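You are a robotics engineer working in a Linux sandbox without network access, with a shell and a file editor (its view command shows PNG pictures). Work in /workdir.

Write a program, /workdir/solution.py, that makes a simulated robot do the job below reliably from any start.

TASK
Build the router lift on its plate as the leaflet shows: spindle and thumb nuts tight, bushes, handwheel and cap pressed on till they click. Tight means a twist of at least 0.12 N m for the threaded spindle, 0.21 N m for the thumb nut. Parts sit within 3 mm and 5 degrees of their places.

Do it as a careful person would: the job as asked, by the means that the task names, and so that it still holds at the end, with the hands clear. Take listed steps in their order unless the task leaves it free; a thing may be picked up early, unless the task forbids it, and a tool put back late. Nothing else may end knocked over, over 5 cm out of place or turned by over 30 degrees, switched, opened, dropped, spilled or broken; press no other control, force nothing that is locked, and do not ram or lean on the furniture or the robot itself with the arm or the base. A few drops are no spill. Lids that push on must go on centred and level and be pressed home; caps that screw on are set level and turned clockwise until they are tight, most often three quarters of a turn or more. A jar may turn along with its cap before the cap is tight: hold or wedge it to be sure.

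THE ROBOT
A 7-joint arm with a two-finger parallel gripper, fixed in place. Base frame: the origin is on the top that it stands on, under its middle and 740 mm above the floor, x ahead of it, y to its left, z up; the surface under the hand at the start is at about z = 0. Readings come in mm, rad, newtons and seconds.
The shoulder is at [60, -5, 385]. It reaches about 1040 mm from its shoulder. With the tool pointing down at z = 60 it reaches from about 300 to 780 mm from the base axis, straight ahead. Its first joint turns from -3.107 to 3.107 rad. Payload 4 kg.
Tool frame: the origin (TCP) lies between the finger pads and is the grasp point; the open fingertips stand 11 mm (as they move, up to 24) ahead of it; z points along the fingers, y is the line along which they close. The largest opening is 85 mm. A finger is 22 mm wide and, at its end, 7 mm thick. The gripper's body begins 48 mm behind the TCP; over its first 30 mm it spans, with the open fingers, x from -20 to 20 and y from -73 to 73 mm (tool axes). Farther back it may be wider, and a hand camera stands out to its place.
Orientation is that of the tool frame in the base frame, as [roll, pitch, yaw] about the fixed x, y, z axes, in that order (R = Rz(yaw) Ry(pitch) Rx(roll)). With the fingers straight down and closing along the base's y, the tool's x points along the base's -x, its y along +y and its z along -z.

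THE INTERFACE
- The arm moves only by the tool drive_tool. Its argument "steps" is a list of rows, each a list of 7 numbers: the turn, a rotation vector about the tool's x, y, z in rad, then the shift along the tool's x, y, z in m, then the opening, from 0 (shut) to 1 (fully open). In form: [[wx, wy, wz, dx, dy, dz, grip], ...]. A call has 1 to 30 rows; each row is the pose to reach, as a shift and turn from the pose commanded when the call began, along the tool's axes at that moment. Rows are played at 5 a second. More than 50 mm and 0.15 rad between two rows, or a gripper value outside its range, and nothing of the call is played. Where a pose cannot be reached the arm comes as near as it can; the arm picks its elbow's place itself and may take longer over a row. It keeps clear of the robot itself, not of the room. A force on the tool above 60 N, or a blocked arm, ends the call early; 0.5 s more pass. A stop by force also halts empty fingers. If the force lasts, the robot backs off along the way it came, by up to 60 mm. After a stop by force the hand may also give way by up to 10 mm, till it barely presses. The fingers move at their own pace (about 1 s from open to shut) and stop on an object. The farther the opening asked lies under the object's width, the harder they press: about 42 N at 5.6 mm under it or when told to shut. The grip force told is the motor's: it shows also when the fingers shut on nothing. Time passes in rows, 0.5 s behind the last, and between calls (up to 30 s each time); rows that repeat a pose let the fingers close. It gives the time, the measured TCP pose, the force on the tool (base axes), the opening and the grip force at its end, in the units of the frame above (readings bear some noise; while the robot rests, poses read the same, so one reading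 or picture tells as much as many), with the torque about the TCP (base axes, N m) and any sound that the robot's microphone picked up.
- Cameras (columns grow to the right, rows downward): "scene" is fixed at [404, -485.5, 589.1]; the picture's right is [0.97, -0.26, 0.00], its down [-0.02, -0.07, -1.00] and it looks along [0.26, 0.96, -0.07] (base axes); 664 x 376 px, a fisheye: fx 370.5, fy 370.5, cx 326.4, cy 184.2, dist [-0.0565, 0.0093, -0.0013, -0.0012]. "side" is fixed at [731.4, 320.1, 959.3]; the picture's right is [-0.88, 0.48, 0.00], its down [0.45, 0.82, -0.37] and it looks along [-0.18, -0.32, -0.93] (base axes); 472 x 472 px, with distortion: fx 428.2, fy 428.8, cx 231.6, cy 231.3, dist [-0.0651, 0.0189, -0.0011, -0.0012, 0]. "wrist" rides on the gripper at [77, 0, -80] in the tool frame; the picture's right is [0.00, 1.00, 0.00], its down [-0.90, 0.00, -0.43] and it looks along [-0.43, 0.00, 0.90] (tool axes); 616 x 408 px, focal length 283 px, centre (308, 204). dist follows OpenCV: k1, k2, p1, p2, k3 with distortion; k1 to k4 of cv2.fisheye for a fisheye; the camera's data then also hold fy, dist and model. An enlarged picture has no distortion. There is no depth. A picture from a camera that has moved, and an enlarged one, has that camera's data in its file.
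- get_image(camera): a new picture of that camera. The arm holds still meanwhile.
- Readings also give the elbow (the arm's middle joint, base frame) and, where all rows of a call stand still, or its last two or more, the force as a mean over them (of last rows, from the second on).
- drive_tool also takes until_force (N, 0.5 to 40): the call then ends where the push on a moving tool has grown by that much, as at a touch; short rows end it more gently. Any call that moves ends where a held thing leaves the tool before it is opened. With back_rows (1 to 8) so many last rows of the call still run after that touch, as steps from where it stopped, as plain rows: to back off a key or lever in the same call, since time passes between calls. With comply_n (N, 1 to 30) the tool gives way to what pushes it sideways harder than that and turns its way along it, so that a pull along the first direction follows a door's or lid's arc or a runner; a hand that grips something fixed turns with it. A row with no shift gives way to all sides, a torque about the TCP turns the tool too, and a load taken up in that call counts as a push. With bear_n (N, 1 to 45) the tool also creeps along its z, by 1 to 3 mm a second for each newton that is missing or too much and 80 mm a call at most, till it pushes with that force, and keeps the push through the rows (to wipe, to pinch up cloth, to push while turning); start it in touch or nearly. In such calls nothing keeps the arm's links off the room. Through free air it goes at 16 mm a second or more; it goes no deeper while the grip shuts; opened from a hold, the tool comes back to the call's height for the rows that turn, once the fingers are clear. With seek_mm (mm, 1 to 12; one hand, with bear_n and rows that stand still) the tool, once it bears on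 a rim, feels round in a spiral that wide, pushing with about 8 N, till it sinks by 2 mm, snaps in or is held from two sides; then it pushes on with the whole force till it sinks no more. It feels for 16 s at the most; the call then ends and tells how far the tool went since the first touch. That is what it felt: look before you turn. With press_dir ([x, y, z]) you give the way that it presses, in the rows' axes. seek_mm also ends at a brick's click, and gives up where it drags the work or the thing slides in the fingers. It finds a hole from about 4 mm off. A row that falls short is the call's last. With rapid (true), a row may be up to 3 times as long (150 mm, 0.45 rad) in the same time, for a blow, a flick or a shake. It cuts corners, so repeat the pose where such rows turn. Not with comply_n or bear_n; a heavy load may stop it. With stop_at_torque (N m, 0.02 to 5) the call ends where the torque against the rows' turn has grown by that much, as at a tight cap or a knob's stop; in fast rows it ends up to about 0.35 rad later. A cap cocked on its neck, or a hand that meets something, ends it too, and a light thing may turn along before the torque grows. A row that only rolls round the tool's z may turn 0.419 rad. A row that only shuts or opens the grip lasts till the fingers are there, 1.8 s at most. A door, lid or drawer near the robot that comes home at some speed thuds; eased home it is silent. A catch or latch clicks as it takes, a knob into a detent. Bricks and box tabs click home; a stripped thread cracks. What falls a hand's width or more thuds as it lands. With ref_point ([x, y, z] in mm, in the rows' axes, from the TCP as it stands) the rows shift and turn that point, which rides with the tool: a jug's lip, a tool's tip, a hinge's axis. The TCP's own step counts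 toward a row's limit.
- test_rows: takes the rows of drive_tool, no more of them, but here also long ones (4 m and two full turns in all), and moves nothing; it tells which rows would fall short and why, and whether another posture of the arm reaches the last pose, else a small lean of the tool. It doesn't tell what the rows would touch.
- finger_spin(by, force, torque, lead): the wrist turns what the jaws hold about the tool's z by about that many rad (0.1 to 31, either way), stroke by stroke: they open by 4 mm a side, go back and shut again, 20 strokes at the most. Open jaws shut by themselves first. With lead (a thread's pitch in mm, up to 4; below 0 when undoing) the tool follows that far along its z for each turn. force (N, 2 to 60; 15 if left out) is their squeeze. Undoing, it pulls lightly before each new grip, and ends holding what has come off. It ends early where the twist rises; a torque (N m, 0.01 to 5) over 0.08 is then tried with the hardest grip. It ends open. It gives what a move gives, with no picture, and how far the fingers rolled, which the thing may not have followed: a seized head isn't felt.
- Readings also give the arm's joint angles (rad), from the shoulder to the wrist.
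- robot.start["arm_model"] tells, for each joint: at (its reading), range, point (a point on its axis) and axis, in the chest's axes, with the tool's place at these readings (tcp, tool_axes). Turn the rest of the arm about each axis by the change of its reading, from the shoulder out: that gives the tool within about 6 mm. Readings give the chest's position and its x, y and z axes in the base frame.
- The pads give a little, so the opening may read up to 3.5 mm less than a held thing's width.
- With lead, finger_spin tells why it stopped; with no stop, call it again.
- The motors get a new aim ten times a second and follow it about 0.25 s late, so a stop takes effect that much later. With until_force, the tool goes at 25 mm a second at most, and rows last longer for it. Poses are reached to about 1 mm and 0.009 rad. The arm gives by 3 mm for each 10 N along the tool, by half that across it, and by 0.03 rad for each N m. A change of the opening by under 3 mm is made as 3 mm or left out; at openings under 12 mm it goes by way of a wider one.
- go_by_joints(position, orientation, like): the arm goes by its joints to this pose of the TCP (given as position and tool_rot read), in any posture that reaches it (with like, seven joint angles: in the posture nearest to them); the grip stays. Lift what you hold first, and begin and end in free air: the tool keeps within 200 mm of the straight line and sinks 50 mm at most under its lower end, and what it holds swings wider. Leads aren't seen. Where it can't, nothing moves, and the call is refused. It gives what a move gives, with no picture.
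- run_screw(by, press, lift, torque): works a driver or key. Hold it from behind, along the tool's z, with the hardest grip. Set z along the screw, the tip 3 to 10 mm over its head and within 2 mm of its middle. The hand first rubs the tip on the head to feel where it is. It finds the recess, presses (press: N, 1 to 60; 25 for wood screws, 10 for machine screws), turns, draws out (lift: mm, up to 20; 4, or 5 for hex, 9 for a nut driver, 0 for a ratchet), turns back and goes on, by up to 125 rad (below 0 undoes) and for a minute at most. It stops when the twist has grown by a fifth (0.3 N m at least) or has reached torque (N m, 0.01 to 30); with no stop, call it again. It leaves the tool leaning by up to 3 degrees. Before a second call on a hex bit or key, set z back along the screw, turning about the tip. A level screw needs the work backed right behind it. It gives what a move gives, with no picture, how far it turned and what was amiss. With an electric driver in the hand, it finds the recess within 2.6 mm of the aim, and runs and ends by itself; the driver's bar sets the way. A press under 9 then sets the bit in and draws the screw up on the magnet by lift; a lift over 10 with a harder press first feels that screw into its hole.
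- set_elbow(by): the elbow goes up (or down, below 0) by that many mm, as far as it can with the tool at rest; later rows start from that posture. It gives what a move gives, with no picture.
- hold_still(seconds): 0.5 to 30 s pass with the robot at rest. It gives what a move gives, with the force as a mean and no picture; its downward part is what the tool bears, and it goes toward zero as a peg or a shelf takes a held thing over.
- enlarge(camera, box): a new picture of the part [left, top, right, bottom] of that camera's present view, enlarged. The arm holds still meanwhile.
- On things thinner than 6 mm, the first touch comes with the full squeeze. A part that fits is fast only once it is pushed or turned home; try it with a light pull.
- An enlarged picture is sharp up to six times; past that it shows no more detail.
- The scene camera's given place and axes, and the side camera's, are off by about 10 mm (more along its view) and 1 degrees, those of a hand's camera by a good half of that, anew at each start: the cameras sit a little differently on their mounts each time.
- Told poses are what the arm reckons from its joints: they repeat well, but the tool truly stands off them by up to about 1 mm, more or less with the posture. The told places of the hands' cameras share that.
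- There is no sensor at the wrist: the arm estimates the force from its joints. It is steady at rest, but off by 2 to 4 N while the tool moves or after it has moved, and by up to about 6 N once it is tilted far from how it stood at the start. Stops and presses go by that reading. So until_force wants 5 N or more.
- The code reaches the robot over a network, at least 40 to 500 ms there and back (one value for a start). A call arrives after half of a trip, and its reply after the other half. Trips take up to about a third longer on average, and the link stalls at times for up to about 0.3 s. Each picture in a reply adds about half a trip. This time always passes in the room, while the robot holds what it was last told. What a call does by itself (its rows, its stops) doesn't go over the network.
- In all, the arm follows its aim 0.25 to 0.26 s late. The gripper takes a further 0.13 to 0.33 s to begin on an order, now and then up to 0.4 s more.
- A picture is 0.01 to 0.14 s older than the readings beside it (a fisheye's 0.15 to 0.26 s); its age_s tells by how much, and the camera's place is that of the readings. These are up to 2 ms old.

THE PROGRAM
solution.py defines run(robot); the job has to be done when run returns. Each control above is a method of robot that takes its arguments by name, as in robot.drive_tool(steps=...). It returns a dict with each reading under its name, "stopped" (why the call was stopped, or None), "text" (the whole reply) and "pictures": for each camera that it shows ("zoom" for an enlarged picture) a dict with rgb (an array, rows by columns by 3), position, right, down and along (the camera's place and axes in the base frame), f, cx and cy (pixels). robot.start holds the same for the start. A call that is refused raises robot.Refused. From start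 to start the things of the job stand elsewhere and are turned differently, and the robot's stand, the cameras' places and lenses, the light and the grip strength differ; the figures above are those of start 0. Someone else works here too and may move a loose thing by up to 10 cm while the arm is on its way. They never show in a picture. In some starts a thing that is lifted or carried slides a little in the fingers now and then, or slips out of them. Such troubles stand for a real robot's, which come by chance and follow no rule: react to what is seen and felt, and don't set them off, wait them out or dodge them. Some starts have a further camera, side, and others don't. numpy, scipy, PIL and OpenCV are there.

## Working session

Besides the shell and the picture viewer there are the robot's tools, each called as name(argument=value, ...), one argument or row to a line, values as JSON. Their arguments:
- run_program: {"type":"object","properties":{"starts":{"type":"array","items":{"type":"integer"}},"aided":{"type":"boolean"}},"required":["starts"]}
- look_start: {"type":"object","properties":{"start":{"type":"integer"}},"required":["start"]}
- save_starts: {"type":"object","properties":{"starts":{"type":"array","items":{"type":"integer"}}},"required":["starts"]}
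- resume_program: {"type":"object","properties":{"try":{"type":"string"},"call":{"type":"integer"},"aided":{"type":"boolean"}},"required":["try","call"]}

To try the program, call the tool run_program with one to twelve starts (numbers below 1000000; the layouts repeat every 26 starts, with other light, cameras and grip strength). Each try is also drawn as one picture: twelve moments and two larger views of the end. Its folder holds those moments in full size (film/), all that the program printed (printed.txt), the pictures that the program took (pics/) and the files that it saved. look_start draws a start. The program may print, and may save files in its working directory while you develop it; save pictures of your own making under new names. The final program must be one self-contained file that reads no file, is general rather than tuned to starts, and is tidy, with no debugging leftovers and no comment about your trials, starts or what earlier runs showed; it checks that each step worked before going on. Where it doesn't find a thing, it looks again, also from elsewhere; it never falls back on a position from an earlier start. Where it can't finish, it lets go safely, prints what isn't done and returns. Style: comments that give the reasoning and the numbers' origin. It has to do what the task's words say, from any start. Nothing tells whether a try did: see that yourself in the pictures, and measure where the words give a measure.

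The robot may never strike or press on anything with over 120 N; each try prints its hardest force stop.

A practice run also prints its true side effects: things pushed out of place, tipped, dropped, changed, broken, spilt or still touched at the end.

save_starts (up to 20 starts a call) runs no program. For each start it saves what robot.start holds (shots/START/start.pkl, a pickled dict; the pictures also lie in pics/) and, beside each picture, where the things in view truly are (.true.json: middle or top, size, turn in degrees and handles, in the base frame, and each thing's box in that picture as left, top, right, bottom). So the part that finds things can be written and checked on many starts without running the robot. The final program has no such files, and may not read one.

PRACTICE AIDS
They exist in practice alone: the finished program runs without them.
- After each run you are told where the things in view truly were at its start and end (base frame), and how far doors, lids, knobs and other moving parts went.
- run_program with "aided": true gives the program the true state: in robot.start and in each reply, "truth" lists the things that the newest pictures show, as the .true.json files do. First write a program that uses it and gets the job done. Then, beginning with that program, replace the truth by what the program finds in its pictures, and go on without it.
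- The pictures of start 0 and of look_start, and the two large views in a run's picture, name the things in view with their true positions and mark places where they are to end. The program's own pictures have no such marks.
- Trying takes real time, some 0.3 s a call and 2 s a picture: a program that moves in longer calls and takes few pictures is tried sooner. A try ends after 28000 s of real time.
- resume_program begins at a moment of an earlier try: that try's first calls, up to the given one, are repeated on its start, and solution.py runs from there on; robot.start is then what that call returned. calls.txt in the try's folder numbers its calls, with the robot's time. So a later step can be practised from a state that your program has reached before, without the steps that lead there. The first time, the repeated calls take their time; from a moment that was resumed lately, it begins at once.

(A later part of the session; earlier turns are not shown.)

```bash
cd /workdir/dev && cat p3_plate.py p4_parts.py p6_run.py dbg.py t11.py
```

```text
# ---------------------------------------------------------------- the plate and the camera's mount
# Sizes were measured with the hand camera. The plate's frame has its origin on the spindle's
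# axis, level with the board that the kit lies on; x runs along the row of studs and bosses, and
# y points away from the router's hole, towards the leaflet.

BOARD_Z, PLATE_TOP = 20.0, 10.0
ROD_X, STUD_X = 60.0, 105.0
PLATE_RINGS = join([circle(20.1, PLATE_TOP, 0, -52), circle(13.3, 22), circle(16.4, 22)]
                   + [circle(radius, 30, x) for x in (-ROD_X, ROD_X) for radius in (6.25, 19.35)])
PLATE = join([PLATE_RINGS, rectangle(-125, 125, -100, 35, PLATE_TOP)])


def plate_in(view, spot):
    """The likeliest pose of the plate in a picture from high above a spot, as (share, pose)."""
    attitudes = [frame((0, 0, -PLATE_TOP), (0, 0, yaw)) for yaw in np.radians(np.arange(0, 360, 2))]
    fits = []
    for _, rough in scan(view, PLATE, attitudes, np.r_[spot, BOARD_Z + PLATE_TOP], 350, 2.5, 5):
        pose = refine([view], PLATE, rough, (10, 10, 10, 0, 0, 0.05), (8, 5, 3, 2))
        fits.append((view.share(PLATE, pose), pose))
    return max(fits, key=first)


def find_plate(arm):
    """The plate's rough pose. Looks from further places until it shows."""
    for azimuth, radius in ((0, 540), (0.5, 520), (-0.5, 520), (0, 400), (0, 650), (1.1, 500), (-1.1, 500)):
        spot = radius * level(azimuth)[:2]
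        arm.go_plainly(tool_down((*spot, HIGH), azimuth, 0.3))
        view = arm.look()
        share, pose = plate_in(view, spot)
        note("plate", view, PLATE, pose, share)
        if share > 0.45:
            return pose
    raise Trouble("the plate is not to be seen")


def calibrate(arm, plate):
    """Finds the hand camera's true mount (it is off by up to 10 mm) and the plate's exact pose.
    Turning the hand shows the camera's place across the tool, a second height its direction,
    and leaning its place along the tool. Returns the plate's pose."""
    # Expected errors: the mount's as told; the plate's of a first sight, but it lies level.
    doubts = np.array([8, 8, 8, 0.02, 0.02, 0.02, 30, 30, 10, 0.002, 0.002, 0.1])
    state, sights = np.zeros(12), []

    def unpack(values):
        return nudged(TOLD_MOUNT, values[:6] * doubts[:6]), nudged(plate, values[6:] * doubts[6:])

    def costs(values):
        mount, pose = unpack(values)
        points = apply(pose, PLATE.points)
        misses = np.concatenate([((view.project(points, view.tool @ mount) - edges) * normals).sum(1)[found] / scale
                                 for view, scale, edges, normals, found in sights])
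        return np.r_[softened(misses, 0.4) / 1.2, values]

    ahead = np.arctan2(plate[1, 3], plate[0, 3])
    stations = ((0, 290, 0), (1.5, 290, 0), (1.5, 185, 0), (0.75, 185, 0.4), (0, 185, 0),
                (0, 200, -0.3), (-0.75, 185, 0.4), (-1.5, 185, 0), (-1.5, 290, 0))
    for yaw, height, lean in stations:
        pose = unpack(state)[1]
        spot = apply(pose, (0, -20, height)) - height * np.tan(lean) / 2 * level(ahead + yaw)
        arm.move(tool_down(spot, ahead + yaw, lean))
        known = len(sights) > 2
        view = arm.look(apply(pose, PLATE_RINGS.points), 8 if known else 25)
        seen = sweep(view, PLATE, pose, (6, 6, 0, 0, 0, 0) if known else (24, 24, 0, 0, 0, 0.03), 1.0)
        seen = refine([view], PLATE, seen, (3, 3, 8, 0.02, 0.02, 0.02), (2.5, 1.5, 0.8, 0.5))
        seen = refine([view], PLATE_RINGS, seen, (1, 1, 1, 0.005, 0.005, 0.005), (0.5,))
        note("calib", view, PLATE, seen, view.share(PLATE_RINGS, seen), (inverse(pose) @ seen)[:3, 3])
        if view.share(PLATE_RINGS, seen) > 0.35:
            placed = PLATE.moved(seen)
            sights.append((view, view.pixels_per_mm(placed.points), *view.edges_near(placed, 0.5)))
            state = minimise(costs, state, 25)
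            arm.mount = unpack(state)[0]
    if len(sights) < 6:
        raise Trouble("the plate shows too poorly to calibrate the camera")
    plate = unpack(state)[1]
    return frame(plate[:3, 3], (0, 0, heading(plate)))


# ---------------------------------------------------------------- the parts


class Round:
    """A turned part. Its frame stands on the middle of its foot, with z up its axis.

    profile: the corners (radius, z) of its outside, from foot to top.
    bore: (radius, from z, to z) of its hole; marks: further rings that show on its faces.
    band: (from z, to z) of where the fingers take it. Their tips go no lower, as they would meet
    what it is set on, unless `deepest` tells how low they may go."""

    middle, lean, is_bar = (0, 0), 0.0, False

    def __init__(self, name, profile, band, bore=None, marks=(), either_way=False, deepest=None):
        self.name, self.band, self.bore, self.either_way = name, band, bore, either_way
        self.profile, self.deepest = np.array(profile, float), band[0] if deepest is None else deepest
        self.radius, self.height = self.profile.max(0)
        self.width = 2 * self.radius_at(np.mean(band))
        self.mouth_radius = bore[0] if bore else self.radius
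        rings = [corner for corner in profile if corner[0] > 0] + list(marks)
        if bore:
            rings += [(bore[0], z) for z in bore[1:]]
        self.rings = join(circle(*ring) for ring in rings)
        self.hull = self.rings.points
        self.solids = [self.hull]

    def radius_at(self, z):
        return np.interp(z, self.profile[:, 1], self.profile[:, 0], left=0, right=0)

    def seen_from(self, eye):
        """Its rings and flanks, as far as it doesn't hide them itself."""
        towards, distance = np.arctan2(eye[1], eye[0]), np.hypot(eye[0], eye[1])
        pieces = [self.rings]
        for (radius, low), (above, high) in zip(self.profile, self.profile[1:]):
            if radius == above < distance and high > low:
                for angle in towards + np.arccos(radius / distance) * np.array([-1, 1]):
                    spot = (radius * np.cos(angle), radius * np.sin(angle))
                    pieces.append(line((*spot, low), (*spot, high), 1.5))
        outline = join(pieces)
        rays = eye - outline.points
        rays /= np.linalg.norm(rays, axis=1, keepdims=True)
        probes = outline.points[:, None] + rays[:, None] * np.geomspace(0.4, self.height + 2 * self.radius, 18)[:, None]
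        out, z = np.hypot(probes[..., 0], probes[..., 1]), probes[..., 2]
        solid = out < self.radius_at(z) - 0.03
        if self.bore:
            solid &= (out > self.bore[0] + 0.03) | (z < self.bore[1]) | (z > self.bore[2])
        return outline.only(~solid.any(1))

    def attitudes(self):
        """Every way it may lie, tilt by tilt, so finely that its ends move 2.5 mm from one to the next."""
        size = np.hypot(self.radius, self.height / 2)
        for tilt in np.radians(np.arange(0, 91 if self.either_way else 181, 15)):
            count = max(1, int(2 * np.pi * np.sin(tilt) * size / 2.5))
            yield [spin(2 * np.pi * k / count) @ frame(turn=(0, tilt, 0)) for k in range(count)]


class Bar:
    """A flat part that is taken across its width, at `middle`. Its frame is the plate's when it
    is in place, lifted to its underside. `pieces` are convex outlines that cover its top."""

    is_bar = True

    def __init__(self, name, top, pieces, middle, width, band, either_way, lean=0.0):
        self.name, self.top, self.middle, self.width, self.band = name, top, middle, width, band
        self.either_way, self.lean, self.height = either_way, lean, top.points[0, 2]
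        self.deepest, self.mouth_radius = band[0], 11
        self.solids = [piece.points for piece in pieces]
        self.hull = np.vstack([top.points, top.points * (1, 1, 0)])
        self.radius = np.hypot(*top.points[:, :2].T).max()

    def seen_from(self, eye):
        return self.top

    def attitudes(self):
        yield [spin(angle) for angle in np.arange(0, np.pi if self.either_way else 2 * np.pi, 2.5 / self.radius)]


def barrel(radius, low, high, bevel=(0.6, 0.6)):
    """The corners of a cylinder whose edges are bevelled by (width, height)."""
    return [(radius - bevel[0], low), (radius, low + bevel[1]), (radius, high - bevel[1]), (radius - bevel[0], high)]


def carriage(z=22):
    ring, edge = circle(42.6, z, 0, -52), rectangle(-83, 83, -19, 26, z)
    sixths = np.arange(6) * np.pi / 3
    hexagons = [polygon(radius * np.c_[np.sin(sixths), np.cos(sixths)], z, 1.5) for radius in (11.1, 6.25)]
    top = join([circle(9.25, z, -ROD_X), circle(9.25, z, ROD_X), circle(32.35, z, 0, -52), *hexagons,
                ring.only(ring.points[:, 1] < -21),
                edge.only((edge.points[:, 1] > -19) | (abs(edge.points[:, 0]) > 28))])
    return Bar("carriage", top, (ring, edge), (0, 2.3), 47.8, (11, 22), either_way=False, lean=0.15)


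def bridge(z=10):
    holes = ((4.56, -STUD_X), (6.68, -ROD_X), (8.2, 0), (6.68, ROD_X), (4.56, STUD_X))
    top = join([rectangle(-120, 120, -16, 16, z)] + [circle(radius, z, x) for radius, x in holes])
    return Bar("bridge", top, (top,), (0, 0), 32, (2, 10), either_way=True)


BEARING = Round("thrust bearing", barrel(12.95, 0, 12), (5.5, 11.4), (4.48, 0, 12),
                [(radius, z) for radius in (6.97, 10.45) for z in (0, 12)], either_way=True)
ROD = Round("guide rod", barrel(5.99, 0, 118, (1.5, 2.5)), (96, 115), either_way=True)
BUFFER = Round("rubber buffer", barrel(19.92, 0, 8), (1, 7.4), (6.55, 0, 8), either_way=True)
BUSH = Round("bush", barrel(8.96, 0, 20)[:2] + [(8.96, 20)] + barrel(12.5, 20, 28), (20.6, 27.4), (6.3, 0, 28), deepest=18)
SPINDLE = Round("threaded spindle", [(2.8, 0), (3.98, 2), (3.98, 27.5), (5.97, 29.5), (5.97, 91), (3.98, 93),
                                     (3.98, 143), (2.8, 145)], (78, 90))
TUBE = Round("pillar tube", barrel(8.96, 0, 108), (86, 107), (4.55, 0, 108), either_way=True)
COLLAR = Round("brass collar", barrel(7.97, 0, 10)[:2] + [(7.97, 10)] + barrel(11.95, 10, 18), (11.5, 17.4), (4.25, 0, 18))
WASHER = Round("pillar washer", barrel(10.95, 0, 3), (0.6, 2.4), (4.4, 0, 3), either_way=True, deepest=-2.5)
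SCALE = Round("scale ring", barrel(19.95, 0, 9), (2, 8.4), (4.4, 0, 9), either_way=True)
NUT = Round("thumb nut", [(8.5, 0), (8.5, 4)] + barrel(14.65, 4, 14), (4, 13.4), (4.2, 0, 14))
WHEEL = Round("handwheel", [(10.7, 0), (10.7, 20)] + barrel(27.95, 20, 35), (21, 34.4), (9.3, 27, 35))
CAP = Round("hub cap", [(9, 0), (9, 4), (12.98, 4), (12.98, 13), (0, 16)], (5.5, 13))
CARRIAGE, BRIDGE = carriage(), bridge()
CUP = Round("cup", [(16.95, 10), (16.95, 21.4), (16.4, 22)], (10, 21), (13.3, 18, 22))
BOSS = Round("boss", [(19.92, 10), (19.92, 29.4), (19.35, 30)], (10, 29), (6.25, 10, 30))
STUD = Round("stud", [(3.95, 10), (3.95, 138.5), (3.05, 140)], (10, 138))


def run(robot):
    arm, done = Arm(robot), 0
    try:
        arm.move(at_height(arm.pose, HIGH))
        builder = Builder(arm, calibrate(arm, find_plate(arm)))
        while done < len(STEPS):
            builder.install(done)
            done += 1
    except Trouble as reason:
        print(f"Stopped, because {reason}. Not done:", ", ".join(step.part.name for step in STEPS[done:]))
    else:
        print("The router lift is built.")
    with suppress(Trouble):
        arm.move(within_reach(at_height(arm.aim, max(arm.aim[2, 3], 260))), overhead(arm.aim))


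import pickle, time
np.set_printoptions(suppress=True, precision=3, linewidth=200)
LOG = []
CALLS = [0]
LOGF = None
def say(*a):
    global LOGF
    if LOGF is None: LOGF = open('log.txt', 'w')
    print(*a, file=LOGF, flush=True)
def note(tag, view=None, thing=None, pose=None, *values):
    k = len(LOG)
    say(f"[{k}] c{CALLS[0]} {tag}", *[np.round(v, 3) if not isinstance(v, (str, bool, np.bool_, type(None))) else v for v in values])
    item = dict(tag=tag, values=values, pose=pose)
    if view is not None:
        item.update(jpg=cv2.imencode('.jpg', view.rgb, [cv2.IMWRITE_JPEG_QUALITY, 97, cv2.IMWRITE_JPEG_SAMPLING_FACTOR, cv2.IMWRITE_JPEG_SAMPLING_FACTOR_444])[1], tool=view.tool, camera=view.camera, focal=view.focal, centre=view.centre,
                    px=None if pose is None else view.project(apply(pose, view.outline_of(thing, pose).points)))
    LOG.append(item)
def dump():
    pickle.dump(LOG, open('log.pkl', 'wb'))
def INJECT(b): return np.zeros(2)
class Counter:
    def __init__(s, robot, n=0): s._r = robot; s.n = n; s.start = robot.start; s.Refused = robot.Refused
    def __getattr__(s, name):
        f = getattr(s._r, name)
        def g(**kw):
            s.n += 1; CALLS[0] = s.n; r = f(**kw)
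            t = r.get('text', '')
            for ln in t.split('\n'):
                if ln and ln.split(':')[0] not in ('time_s','position','tool_rot','ft_force','torque','grip_width','gripper_force','joint angles','elbow','chest position','chest axes',"joints allow a turn about the tool's z of",'taken','mean force','truth') and 'times; it has' not in ln and 'mean force' not in ln and "on the row's line" not in ln:
                    say(f'   <{s.n} {name}> {ln}', r.get('joint angles', ''), r.get('position', ''))
            return r
        return g
def setup(robot, state=None):
    arm = Arm(robot)
    if state is None:
        arm.move(at_height(arm.pose, 430))
        plate = calibrate(arm, find_plate(arm))
    else:
        plate, arm.mount = map(np.array, state); arm.opening = arm.width
    say('STATE', (plate.round(6).tolist(), arm.mount.round(6).tolist()), 'call', robot.n)
    return arm, Builder(arm, plate)
def steps(robot, arm, b, ks):
    t0=time.time()
    try:
        for k in ks:
            say('STEP',k,STEPS[k].part.name,'call',robot.n,'t',arm.reply['time_s'],'real',round(time.time()-t0))
            b.install(k)
        arm.move(at_height(arm.aim,330)); note('end',arm.look())
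        print('DONE')
    except Trouble as e: print('FAILED',k,STEPS[k].part.name,e)
    finally: dump()
import os,traceback
START=int(os.getcwd().split('start')[-1].split('_')[0]) if 'start' in os.getcwd() else -1
RNG=np.random.default_rng(START+1000)
PLAN={}
def plan(carry=(),lift=(),moved=()):
    PLAN.update({k:'carry' for k in carry}); PLAN.update({k:'lift' for k in lift}); PLAN.update({k:'moved' for k in moved})
exec(open('/workdir/dev/plan.py').read()) if False else None
PLANS=__PLANS__
plan(**PLANS.get(START,{}))
_pick=Hand.pick
def pick(self,pose):
    if not _pick(self,pose): return False
    k=[i for i,s in enumerate(STEPS) if s is self.step][0]; b=self; arm=self.arm; step=self.step
    kind=PLAN.get(k)
    if kind=='lift':
        PLAN.pop(k)
        arm.move(shift(*RNG.normal(0,1.0,2),-RNG.uniform(0,20))@arm.aim); arm.set_opening(b.part.width+14)
    elif kind=='carry':
        PLAN.pop(k)
        mouth=b.on_plate(step.x,0,max(step.mouth,0)); b.plan_entry()
        back = 0 if b.part.is_bar else b.part.radius + step.guide.mouth_radius + 3
        got=[]; arm.move=lambda *g,step=40: got.append(arm.rows(g,step)); arm.go_plainly=lambda g: None
        b.travel(b.tool_for(shift(*(20 * UP - back * level(b.work_yaw()))) @ mouth)); del arm.move, arm.go_plainly
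        rows=got[0]; n=int(RNG.integers(1,len(rows)-2)); pre=max(0,n-10)
        if pre: arm.play(rows[:pre])
        st=[inverse(arm.aim)@p for p in rows[pre:n+3]]
        R=[[*turn_of(s).tolist(),*(s[:3,3]/1000).tolist(),0.0 if i+pre<n else min(1,(b.part.width+14)/85)] for i,s in enumerate(st)]
        arm.call('drive_tool',steps=R); arm.set_opening(b.part.width+14)
    else: return True
    arm.dropped=True
    raise Trouble(f'forced {kind} drop at {apply(inverse(b.plate),arm.pose[:3,3]).round(0)}')
Hand.pick=pick
def displace(b,k,now):
    # takes the part of step k and stands it up to 10 cm from its peg
    arm=b.arm; b.begin(k)
    b.obstacles=np.vstack([apply(p,t.hull[::3]) for t,p in b.others]+[apply(b.plate,f.points) for f in FITTINGS[1:]])
    _pick(b,b.sight(b.part,b.kit))
    for _ in range(3000):
        a,r=RNG.uniform(0,6.28),RNG.uniform(35,100); xy=np.array(b.step.kit[:2])+r*level(a)[:2]
        p=b.on_plate(*xy)
        if abs(xy[0])<365 and -225<xy[1]<60 and np.linalg.norm((b.obstacles-p[:3,3])[:,:2],axis=1).min()>b.part.radius+10: break
    g=shift(*(p-b.kit)[:3,3])@b.taken_at
    b.lower_and_release(within_reach(g)); say('DISPLACED',k,b.part.name,xy.round(0))
def run(robot):
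    robot=Counter(robot)
    arm,b=setup(robot); t0=time.time(); bad=[]
    try:
        for k in range(20):
            say('STEP',k,STEPS[k].part.name,'call',robot.n,'t',arm.reply['time_s'],'real',round(time.time()-t0),PLAN.get(k,''))
            if PLAN.get(k)=='moved':
                PLAN.pop(k)
                try: displace(b,k,k)
                except Trouble as e: say('displace trouble',e); b.let_go()
            n=robot.n
            try: b.install(k)
            except Trouble as e:
                say('FAILED',k,STEPS[k].part.name,e); bad.append((k,str(e)))
                if k in (0,1,2,5,8,9,10,11): break
            except Exception: 
                say(traceback.format_exc()); bad.append((k,'CRASH')); break
        with suppress(Trouble): arm.move(within_reach(at_height(arm.aim, max(arm.aim[2, 3], 260))), overhead(arm.aim))
        note('end',arm.look())
        print('DONE' if not bad else ('FAILED',bad))
    finally: dump()
```

```bash
cd /workdir/dev && sed -n 1,430p p5_job.py
```

```text
# ---------------------------------------------------------------- the leaflet's steps
# kit: where the kit's board keeps the part (plate frame); it is looked for there first.
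# x, seat: its place. guide, mouth: what it goes onto or into, and the height of that thing's top.
# rest: the height of its foot when the hand has put it on. What is left is done by its weight,
# by pressing with the fingertips opened so wide (press), or by screwing (thread).

Step = namedtuple("Step", "part kit x seat guide mouth rest press thread", defaults=(None, None))
# The torque asked for is 1.4 times the least that counts as tight, as the wrist tells it only roughly.
Thread = namedtuple("Thread", "pitch least")

STEPS = [
    Step(BEARING, (-180, -110, 0), 0, 18.5, CUP, 22, 18.2),
    Step(ROD, (195, 40, 0), -ROD_X, 10, BOSS, 30, 10),
    Step(ROD, (255, 40, 0), ROD_X, 10, BOSS, 30, 10),
    Step(BUFFER, (-250, -110, 0), -ROD_X, 30, ROD, 128, 62),
    Step(BUFFER, (-320, -110, 0), ROD_X, 30, ROD, 128, 62),
    Step(CARRIAGE, (-265, 35, 0), 0, 38, ROD, 128, 38.3),
    Step(BUSH, (-250, -180, 0), -ROD_X, 40, ROD, 128, 43, press=18),
    Step(BUSH, (-320, -180, 0), ROD_X, 40, ROD, 128, 43, press=18),
    Step(SPINDLE, (315, 40, 0), 0, 20, CARRIAGE, 60, 32.3, thread=Thread(3.0, 0.12)),
    Step(TUBE, (195, -30, 0), -STUD_X, 10, STUD, 140, 10),
    Step(TUBE, (255, -30, 0), STUD_X, 10, STUD, 140, 10),
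    Step(BRIDGE, (0, -150, 8), 0, 118, STUD, 140, 118.3),
    Step(COLLAR, (-180, -170, 0), 0, 118, SPINDLE, 165, 118.3),
    Step(WASHER, (195, -95, 12), -STUD_X, 128.8, STUD, 140, 132),
    Step(WASHER, (255, -95, 12), STUD_X, 128.8, STUD, 140, 132),
    Step(SCALE, (190, -170, 0), 0, 137, SPINDLE, 165, 136.8),
    Step(NUT, (325, -95, 0), -STUD_X, 131, STUD, 140, 138.2, thread=Thread(1.25, 0.21)),
    Step(NUT, (325, -30, 0), STUD_X, 131, STUD, 140, 138.2, thread=Thread(1.25, 0.21)),
    Step(WHEEL, (265, -170, 0), 0, 146.4, SPINDLE, 165, 147.5, press=26),
    Step(CAP, (340, -170, 0), 0, 177.7, WHEEL, 181.4, 178, press=0),
]
# A bare spot on the board, where a part that has fallen over is stood up again.
SPARE = (0, -215, 0)


# ---------------------------------------------------------------- room for the hand

# The board and what is fixed on it, as the outlines of their tops: the plate, the strips round it,
# the bridge's rests, the rods' holder and the pegs.
FITTINGS = [rectangle(-390, 390, -245, 75, 0), rectangle(-125, 125, -100, 35, PLATE_TOP),
            rectangle(-88, 88, -115, 50, 8), rectangle(-140, 140, -80, 15, 8),
            rectangle(-37, -27, -172, -128, 8), rectangle(27, 37, -172, -128, 8), rectangle(177, 333, 22, 58, 25)]
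PEGS = {BEARING: (3.5, 10), BUFFER: (5.5, 8), BUSH: (5.8, 20), TUBE: (4, 33), COLLAR: (3.5, 12), WASHER: (7, 12),
        SCALE: (3.5, 8), NUT: (3.5, 10)}
FITTINGS += [circle(*PEGS[step.part], *step.kit[:2]) for step in STEPS if step.part in PEGS]
# The leaflet stands behind the board and leans back by 30 degrees. Its frame is at its foot.
LEAFLET_HALF, LEAFLET_TOP, LEAFLET_SLOPE = 213.0, 295.0, 0.58
LEAFLET = join([line((-LEAFLET_HALF, 0, 0), (LEAFLET_HALF, 0, 0), 2)]
               + [line((x, 0, 0), (x, 70 * LEAFLET_SLOPE, 70), 2) for x in (-LEAFLET_HALF, LEAFLET_HALF)])
LEAFLET_SLICES = [rectangle(-LEAFLET_HALF, LEAFLET_HALF, z * LEAFLET_SLOPE, 190, z + 5) for z in np.arange(0, LEAFLET_TOP, 5)]
# The most that the tool may lean close over the board: forwards its body comes down on it,
# backwards the camera does. Together they make a quarter turn.
LEAN_FORWARDS, LEAN_BACK = 0.95, -0.63
PAD_HALF = 11.0


def leaflet_in(view, plate):
    """The leaflet's pose in a survey. The board's own edge, which would pass for it, is ruled out."""
    attitudes = [spin(heading(plate) + turn) for turn in np.arange(-0.3, 0.3, 0.006)]
    found = scan(view, LEAFLET, attitudes, apply(plate, (0, 150, -BOARD_Z)), 220, 2.0, 200)
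    return max(found, key=lambda one: (apply(inverse(plate), one[1][:3, 3])[1] > 90, one[0]))[1]


class Relief:
    """How high things stand within 320 mm of a point. The hand comes straight down, so whatever
    overhangs counts as solid. Each of the solids is given by points, and is convex from above."""

    CELL, COUNT = 1.25, 512

    def __init__(self, centre, solids):
        self.corner = centre[:2] - self.CELL * self.COUNT / 2
        self.heights = np.zeros((self.COUNT, self.COUNT), np.float32)
        for points in sorted(solids, key=lambda points: points[:, 2].max()):
            cv2.fillConvexPoly(self.heights, cv2.convexHull(self.cells(points)), points[:, 2].max())
        self.levels = np.unique(self.heights)
        # For each level, how far it is to a higher place; below 0 inside one.
        gaps = [np.subtract(*(cv2.distanceTransform(np.uint8(mask), cv2.DIST_L2, 5) for mask in (free, ~free)))
                for free in (self.heights <= z for z in (-1, *self.levels))]
        self.gaps = (np.clip(gaps, -80, 80) - 0.5).astype(np.float16) * self.CELL

    def cells(self, points):
        return np.round((points[..., :2] - self.corner) / self.CELL).astype(np.int32)

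    def floors(self, points):
        """The heights found under these points."""
        column, row = self.cells(points).T
        return np.unique(self.heights[row, column])

    def room(self, balls, way=(0, 0, 0)):
        """The least level gap that these balls (x, y, z, radius) keep, if they are shifted so."""
        centres, radii = balls[:, :3] + way, balls[:, 3]
        column, row = self.cells(centres).clip(0, self.COUNT - 1).T
        return float((self.gaps[np.searchsorted(self.levels, centres[:, 2] - radii), row, column] - radii).min())


def as_balls(points, radius=0.0):
    return np.c_[points, np.full(len(points), radius)]


@cache
def gripper_points(opening):
    """Points on the outside of fingers, links, body and camera (tool frame), as told and as seen."""
    tip, half = fingertip(opening), opening / 2
    # A finger's sections: z, half its width, and its outside.
    sections = np.array([(-90, 22, 70), (-64, 20, max(half + 31, 66)), (tip - 46, 20, half + 31), (tip - 36, 14, half + 22),
                         (tip - 19, 14, half + 14), (tip - 16, PAD_HALF, half + 8), (tip, PAD_HALF, half + 7)])
    outlines = [circle(43, -80), circle(43, -110), rectangle(45, 105, -25, 25, -62), rectangle(30, 85, -45, 45, -150)]
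    for z in np.arange(tip, -90, -5):
        x, y = (np.interp(z, sections[:, 0], column) for column in sections.T[1:])
        outlines += [rectangle(-x, x, side * half * (z > -60), side * y, z) for side in (-1, 1)]
    return join(outlines).points


def arm_balls(tool, opening):
    """The hand at a pose as points, with the wrist and forearm as a chain of balls."""
    azimuth, pitch = plain_joints(tool)[:2]
    elbow = SHOULDER + UPPER_ARM * (np.sin(pitch) * level(azimuth) + np.cos(pitch) * UP)
    neck, wrist = apply(tool, [(0, 0, -175), (0, 0, -WRIST)])
    chain = np.vstack([np.linspace(neck, wrist, 6), np.linspace(wrist, elbow, 10)])
    return np.vstack([as_balls(apply(tool, gripper_points(opening))), as_balls(chain, 50)])


# ---------------------------------------------------------------- grasps

# opening: how wide the fingers come down; pose: the part's, which way up it is taken to be.
Grasp = namedtuple("Grasp", "worth room tool opening pose")


def leans(best, step=0.05):
    """All leans, the nearest to the best one first."""
    return sorted(np.arange(LEAN_FORWARDS, LEAN_BACK, -step), key=lambda lean: abs(lean - best))


def grasp(part, pose, tilt, floors):
    """The pose in which a tool that is turned as `tilt` has a part's band best on its pads, while
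    its tips stay above the floors, which are planes given as (normal, height)."""
    band = apply(pose, [(*part.middle, z) for z in np.linspace(*part.band, 9)])
    x, z = np.meshgrid(np.arange(-12, 12.1, 0.25), np.arange(-12, 20, 0.1))
    tips = band.mean(0) + x[..., None] * tilt[:3, 0] + z[..., None] * tilt[:3, 2]
    on_pad = (band - tips[..., None, :]) @ tilt[:3, :3]
    # A round part is squeezed out at a pad's side, so it keeps twice as far from there as from its end.
    inset = np.minimum((PAD_HALF - abs(on_pad[..., 0])) / 2, -on_pad[..., 2])
    worth = np.minimum(inset, 5.5).mean(-1) - 0.001 * z
    for normal, height in floors:
        worth -= 100 * np.maximum(height + PAD_HALF * abs(tilt[:3, 0] @ normal) - tips @ normal, 0)
    best = tips.reshape(-1, 3)[worth.argmax()]
    return frame(best - fingertip(part.width) * tilt[:3, 2], tilt[:3, :3])


def tips_height(tool, opening):
    """The height of the fingertips' lowest corner."""
    return apply(tool, (0, 0, fingertip(opening)))[2] - PAD_HALF * abs(tool[2, 0])


def band_floor(part, pose):
    return pose[:3, 2], apply(pose, (0, 0, part.deepest)) @ pose[:3, 2]


def tilt_of(pose):
    return np.arccos(np.clip(pose[2, 2], -1, 1))


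def centre_of(part, pose):
    return apply(pose, (*part.middle, part.height / 2))


def flipped(part, pose):
    return pose @ shift(z=part.height) @ frame(turn=(0, np.pi, 0))


def top_of(part, pose):
    """The point over a part's centre that is as high as the part."""
    return np.r_[centre_of(part, pose)[:2], apply(pose, part.hull)[:, 2].max()]


def lowest(part, pose):
    return apply(pose, part.hull)[:, 2].min()


def candidates(view, part, pixel, floor, span):
    """Poses of a part on a floor, within `span` of what shows at a pixel, as (score, pose), the best first."""
    found, depth = [], min(part.radius, part.height / 2)
    for poses in part.attitudes():
        plane = floor + top_of(part, poses[0])[2] - lowest(part, poses[0]) - depth
        centred = [shift(*(depth * UP - top_of(part, pose))) @ pose for pose in poses]
        if plane < view.camera[2, 3] - 100:      # higher up it would touch the fingers
            found += scan(view, part, centred, view.on_plane(pixel, plane), span, 1.5 if is_long(part) else 1.0, 2)
    return sorted(found, key=first, reverse=True)


def is_long(part):
    return part.radius + part.height > 80


def upright_lean(hold):
    """The tool's lean at which a part stands upright that has this pose in the tool's frame."""
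    return np.arctan2(hold[0, 2], -hold[2, 2])


def goes_in(part, lean):
    """Whether a part can be put in at this lean. Low on the lift, leaning back brings the camera
    down on it; but a long part is held high up, and can't be stood on the board to be taken anew."""
    return (LEAN_BACK - 0.15 if part.height > 100 else -0.35) < lean < 0.8


def setting_down(upright):
    """How a part that stands upright at this lean is best set on the board: its tilt there, in
    whole quarter turns, and the tool's lean. From 0.15 rad off it drops into that attitude by itself."""
    tilt = next(tilt for tilt in np.array([0, 1, -1, 2]) * np.pi / 2
                if LEAN_BACK - 0.15 < wrap(upright + tilt) <= LEAN_FORWARDS)
    return tilt, max(wrap(upright + tilt), LEAN_BACK)


# ---------------------------------------------------------------- the hand: moving and looking


class Hand:
    """Finds, takes and sets down the part of one step after another."""

    def __init__(self, arm, plate):
        self.arm, self.plate = arm, plate
        self.board, self.along = plate[2, 3], heading(plate)
        self.front = self.along - np.pi / 2
        self.hold = None          # the held part's pose in the tool frame

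    def begin(self, number):
        """Turns to a step: earlier parts are in their places, later ones in the kit."""
        self.step = STEPS[number]
        self.part, self.place = self.step.part, self.on_plate(self.step.x, 0, self.step.seat)
        self.kit = self.where = self.on_plate(*self.step.kit)
        self.others = [(step.part, self.on_plate(step.x, 0, step.seat)) for step in STEPS[:number]]
        self.others += [(step.part, self.on_plate(*step.kit)) for step in STEPS[number + 1:]]
        self.others += [(thing, self.on_plate(side * x)) for thing, x in ((CUP, 0), (BOSS, ROD_X), (STUD, STUD_X))
                        for side in (-1, 1)]
        self.lift_top = max(step.seat + step.part.height for step in STEPS[:number + 1])
        self.skyline = self.board + max(SPINDLE.height, self.lift_top)
        self.arm.clicked = self.tight = False
        self.failed = []          # grasps that did not get hold of it
        self.before = self.survey()
        self.leaflet = leaflet_in(self.before, self.plate)
        note("leaflet", self.before, LEAFLET, self.leaflet)

    def relief(self, point):
        solids = [apply(pose, solid) for thing, pose in self.others for solid in thing.solids]
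        solids += [apply(self.plate, top.points) for top in FITTINGS]
        return Relief(point, solids + [apply(self.leaflet, top.points) for top in LEAFLET_SLICES])

    def on_plate(self, x=0.0, y=0.0, z=0.0):
        return self.plate @ shift(x, y, z)

    def above(self, pose, hang=26):
        """Over a pose, so high that what hangs so far below the TCP passes over everything."""
        return within_reach(at_height(pose, max(pose[2, 3], self.skyline + 15 + hang)))

    def travel(self, goal, opening=None):
        """Up over everything, across, and down. The opening changes only once the fingers are up."""
        arm, hang = self.arm, 26
        if self.hold is not None:
            hang = max(hang, *(pose[2, 3] - lowest(self.part, pose @ self.hold) for pose in (arm.aim, goal)))
        start, end = self.above(arm.aim, hang), self.above(goal, hang)
        # The first and last 30 mm go straight, even where the height has to give way to the reach.
        rise, fall = (within_reach(at_height(low, min(low[2, 3] + 30, high[2, 3])))
                      for low, high in ((arm.aim, start), (goal, end)))
        way = [rise, start]
        if opening is not None:
            if start[2, 3] > arm.aim[2, 3] + 10:
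                arm.move(*way)
                way = []
            arm.opening = min(opening, FULL_OPENING)
        # Screwing and wide turns swing the elbow out, more and more, till it meets the room;
        # and the last joint can't go all the way round.
        swung = abs(arm.joints - plain_joints(arm.pose)).max() > 0.6
        turn = plain_joints(overhead(goal))[6] - plain_joints(overhead(start))[6]
        if abs(turn) > 2 or swung and self.hold is None:
            arm.move(*way, overhead(start), step=30)
            arm.go_plainly(overhead(goal))
            start, way = arm.aim, []
        way += [within_reach(between(start, end, k / 4)) for k in (1, 2, 3)]
        arm.move(*way, end, fall, goal, step=40 if self.hold is None else 30)

    def comes_down_on(self, tool, part=None):
        """Whether the arm can come straight down to a pose from above, in one posture; and go
        up again with a part."""
        height = 0 if part is None else part.height
        poses = (tool, shift(z=height / 2 + 40) @ tool, self.above(tool, max(26, 0.8 * height)), overhead(tool))
        return all(reachable(pose) and abs(plain_joints(pose) - plain_joints(tool))[6] < 2 for pose in poses)

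    def lookout(self, x=0.0):
        """The tool's pose from which the camera overlooks the board, its picture's long side along
        it. Straight over the row, the lift hides least."""
        tilt = tool_down((0, 0, 0), self.front, 0.4)
        return at_height(shift(*(self.on_plate(x)[:3, 3] - apply(tilt, self.arm.mount[:3, 3]))) @ tilt, HIGH)

    def survey(self, x=0.0):
        self.travel(within_reach(self.lookout(x)), FULL_OPENING)
        return self.arm.survey()

    def look_height(self, point):
        """Near the leaflet, the fingers stay above its top."""
        near_leaflet = apply(inverse(self.plate), point)[1] > 10
        return LEAFLET_TOP + 35 if near_leaflet else self.skyline + 42

    def go_above(self, point, height=None):
        """Brings the camera over a point. A lean of 0.3 rad shows 100 mm on every side of it."""
        poses = []
        for lean in leans(0.3):
            tilt = tool_down((0, 0, 0), outward(point), lean)
            spot = point - apply(tilt, self.arm.mount[:3, 3])
            poses.append(at_height(shift(*spot) @ tilt, height or self.look_height(point)))
        usable = [pose for pose in poses if reachable(pose) and lean_of(pose) > 0.09]
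        self.travel(usable[0] if usable else within_reach(poses[0]), FULL_OPENING)

    def go_beside(self, point, yaw):
        """Brings the camera to the side of a point that `yaw` points to, 33 degrees from overhead."""
        height = self.look_height(point + 150 * level(yaw))
        spot = point + (0.65 * (height + 80 - point[2]) - 77) * level(yaw)
        self.travel(within_reach(tool_down((*spot[:2], height), yaw)), FULL_OPENING)

    def fit_standing(self, view, thing, guess, span, views=()):
        """A thing whose height and tilt are known, within `span` of a guess, as (share, pose)."""
        turn = 0.03 if thing.is_bar else 0
        axes = shift(*centre_of(thing, guess))
        pose = sweep(view, thing, guess, (span, span, 0, 0, 0, turn), 0.5 if thing.is_bar else 0.3, axes)
        pose = refine([view, *views], thing, pose, (2, 2, 0.3, 0, 0, turn), axes=axes)
        note("sight " + thing.name, view, thing, pose, view.share(thing, pose), (inverse(guess) @ pose)[:3, 3])
        return view.share(thing, pose), pose

    def look_at_top(self, thing, pose, margin):
        points = apply(pose, thing.hull)
        return self.arm.look(points[points[:, 2] > points[:, 2].max() - 40], margin)

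    def sight(self, thing, guess, least=0.45):
        """The pose of a thing that stands within 6 mm of a guess, seen from above; else None."""
        self.go_above(apply(guess, (0, 0, thing.height)))
        self.top_view = self.look_at_top(thing, guess, 9)
        share, pose = self.fit_standing(self.top_view, thing, guess, 6)
        return pose if share > least else None

    def sightings(self, setbacks):
        """The ways to find the part, the quickest first. Each yields a pose or None."""
        part = self.part
        # A part that slips as it is lifted mostly falls back on its peg, but it may be cocked, so
        # it has to match well. Every second setback skips this, lest a false match repeat itself.
        if setbacks % 2 or not setbacks:
            if self.in_kit(self.where) or tilt_of(self.where) < 0.05:
                yield self.sight(part, self.where, 0.7 if setbacks else 0.45)
            else:
                yield self.best_of([[self.where]], 1.35)
        view = self.survey()
        yield self.search(view, view.changes_since(self.before, self.board), 0.6)
        yield self.sight(part, self.kit)
        yield self.sight(part, self.place, 0.7)
        # It was moved before this step, or is hidden from here. With no change to go by, both looks
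        # must match well: straight edges alone make a lying rod match by 1.25.
        spots = [self.kit @ shift(x, y) for x, y in product((-55, 55), repeat=2)]
        spots += [self.on_plate(x, -30) for x in (-100, 0, 100)]
        for x in (0, -220, 220):
            view = self.survey(x)
            yield self.search(view, [view.project(spot[:3, 3]) for spot in spots], 1.3 if is_long(part) else 1.15)

    def floors_at(self, view, pixel):
        """The heights on which a part may lie that shows at a pixel: the table, the board, or
        any level of the lift. None on the leaflet, or so far off the board that walls may be near."""
        spot = view.on_plane(pixel, 10)
        along, behind, _ = apply(inverse(self.leaflet), spot)
        x, y, _ = apply(inverse(self.plate), spot)
        if abs(along) < LEAFLET_HALF and behind > 25 or abs(x) > 450 or not -330 < y < 190 + 0.15 * x:
            return []
        floors = [self.board * (abs(x) < 390 and -245 < y < 75)]
        if abs(x) < 160 and -100 < y < 60:
            floors += list(self.board + np.arange(PLATE_TOP + 10, self.lift_top + 15, 30))
        return floors

    def search(self, view, pixels, least):
        """The part's pose, if it shows near one of these pixels of a survey; else None."""
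        pixels = [pixel for pixel in pixels if self.floors_at(view, pixel)][:7]
        found = sorted((one for pixel in pixels for floor in self.floors_at(view, pixel)
                        for one in candidates(view, self.part, pixel, floor, 60)), key=first, reverse=True)
        note("search", view, self.part, found[0][1] if found else None, len(pixels), [score for score, _ in found[:3]])
        guesses, places = [pose for score, pose in found if score > 15 and not self.is_other(pose)], []
        while guesses and len(places) < 3:
            pixels = view.project([centre_of(self.part, guess) for guess in guesses])
            near = np.linalg.norm(pixels - pixels[0], axis=1) < 25
            places.append(list(compress(guesses, near))[:3])
            guesses = list(compress(guesses, ~near))
        return self.best_of(places, least, view)

    def best_of(self, places, least, survey=None):
        """Looks closely at places, each given as guesses of the part's pose, till one matches
        beyond doubt. The best pose, if the shares of its two looks add up to `least`; else None.
        A match counts for less where the survey shows no change."""
        best = (least, None, None)
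        for guesses in places:
            with suppress(Trouble):
                shares, pose, view = self.inspect(guesses)
                shares *= min(survey.novelty(self.part, pose) / 0.85, 1) ** 2 if survey else 1
                best = best if self.is_other(pose) else max(best, (shares, pose, view), key=first)
            if best[1] is not None and best[0] > (1.35 if is_long(self.part) else 1.1):
                break
        _, pose, self.top_view = best
        return None if pose is None else self.settled(pose)

    def is_other(self, pose):
        """Whether something else is known to be where the part seems to be, such as its twin."""
        return any(np.linalg.norm(top_of(thing, its) - top_of(self.part, pose)) < 5
                   or thing is self.part and np.linalg.norm((its - pose)[:2, 3]) < 10 for thing, its in self.others)

    def inspect(self, guesses):
        """Two close looks at a place where the part may lie: (their shares, its pose, the look from above)."""
        arm, part, guess = self.arm, self.part, guesses[0]
        centre = centre_of(part, guess)
        self.go_above(centre)
        above = arm.look(apply(guess, part.hull), 20)
        guesses += [pose for _, pose in candidates(above, part, above.project(centre), lowest(part, guess), 20)[:6]]
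        if not part.either_way and not part.is_bar:
            guesses += [flipped(part, pose) for pose in guesses[-6:-4]]
        # The second look is from the side on which the lift doesn't hide it; far from the lift,
        # from the side that keeps the hand over the board.
        away = centre - self.on_plate(0, 30)[:3, 3]
        away *= 1 if np.linalg.norm(away[:2]) < 220 else -1
        self.go_beside(centre, max(outward(centre) + np.array([-1.4, 1.4]), key=lambda yaw: level(yaw) @ away))
        beside = arm.look(np.vstack([apply(shift(z=z) @ guess, part.hull) for z in (-15, 15)]), 12)
        doubts, fits = (4, 4, 15, 0.15, 0.15, 0.15), []
        for pose in guesses:
            axes = shift(*centre_of(part, pose))
            pose = sweep(above, part, pose, (8, 8, 0, 0, 0, 0.04 * is_long(part)), 0.6, axes)
            pose = refine([above], part, pose, doubts, (1.5, 1, 0.6), axes=axes)
```

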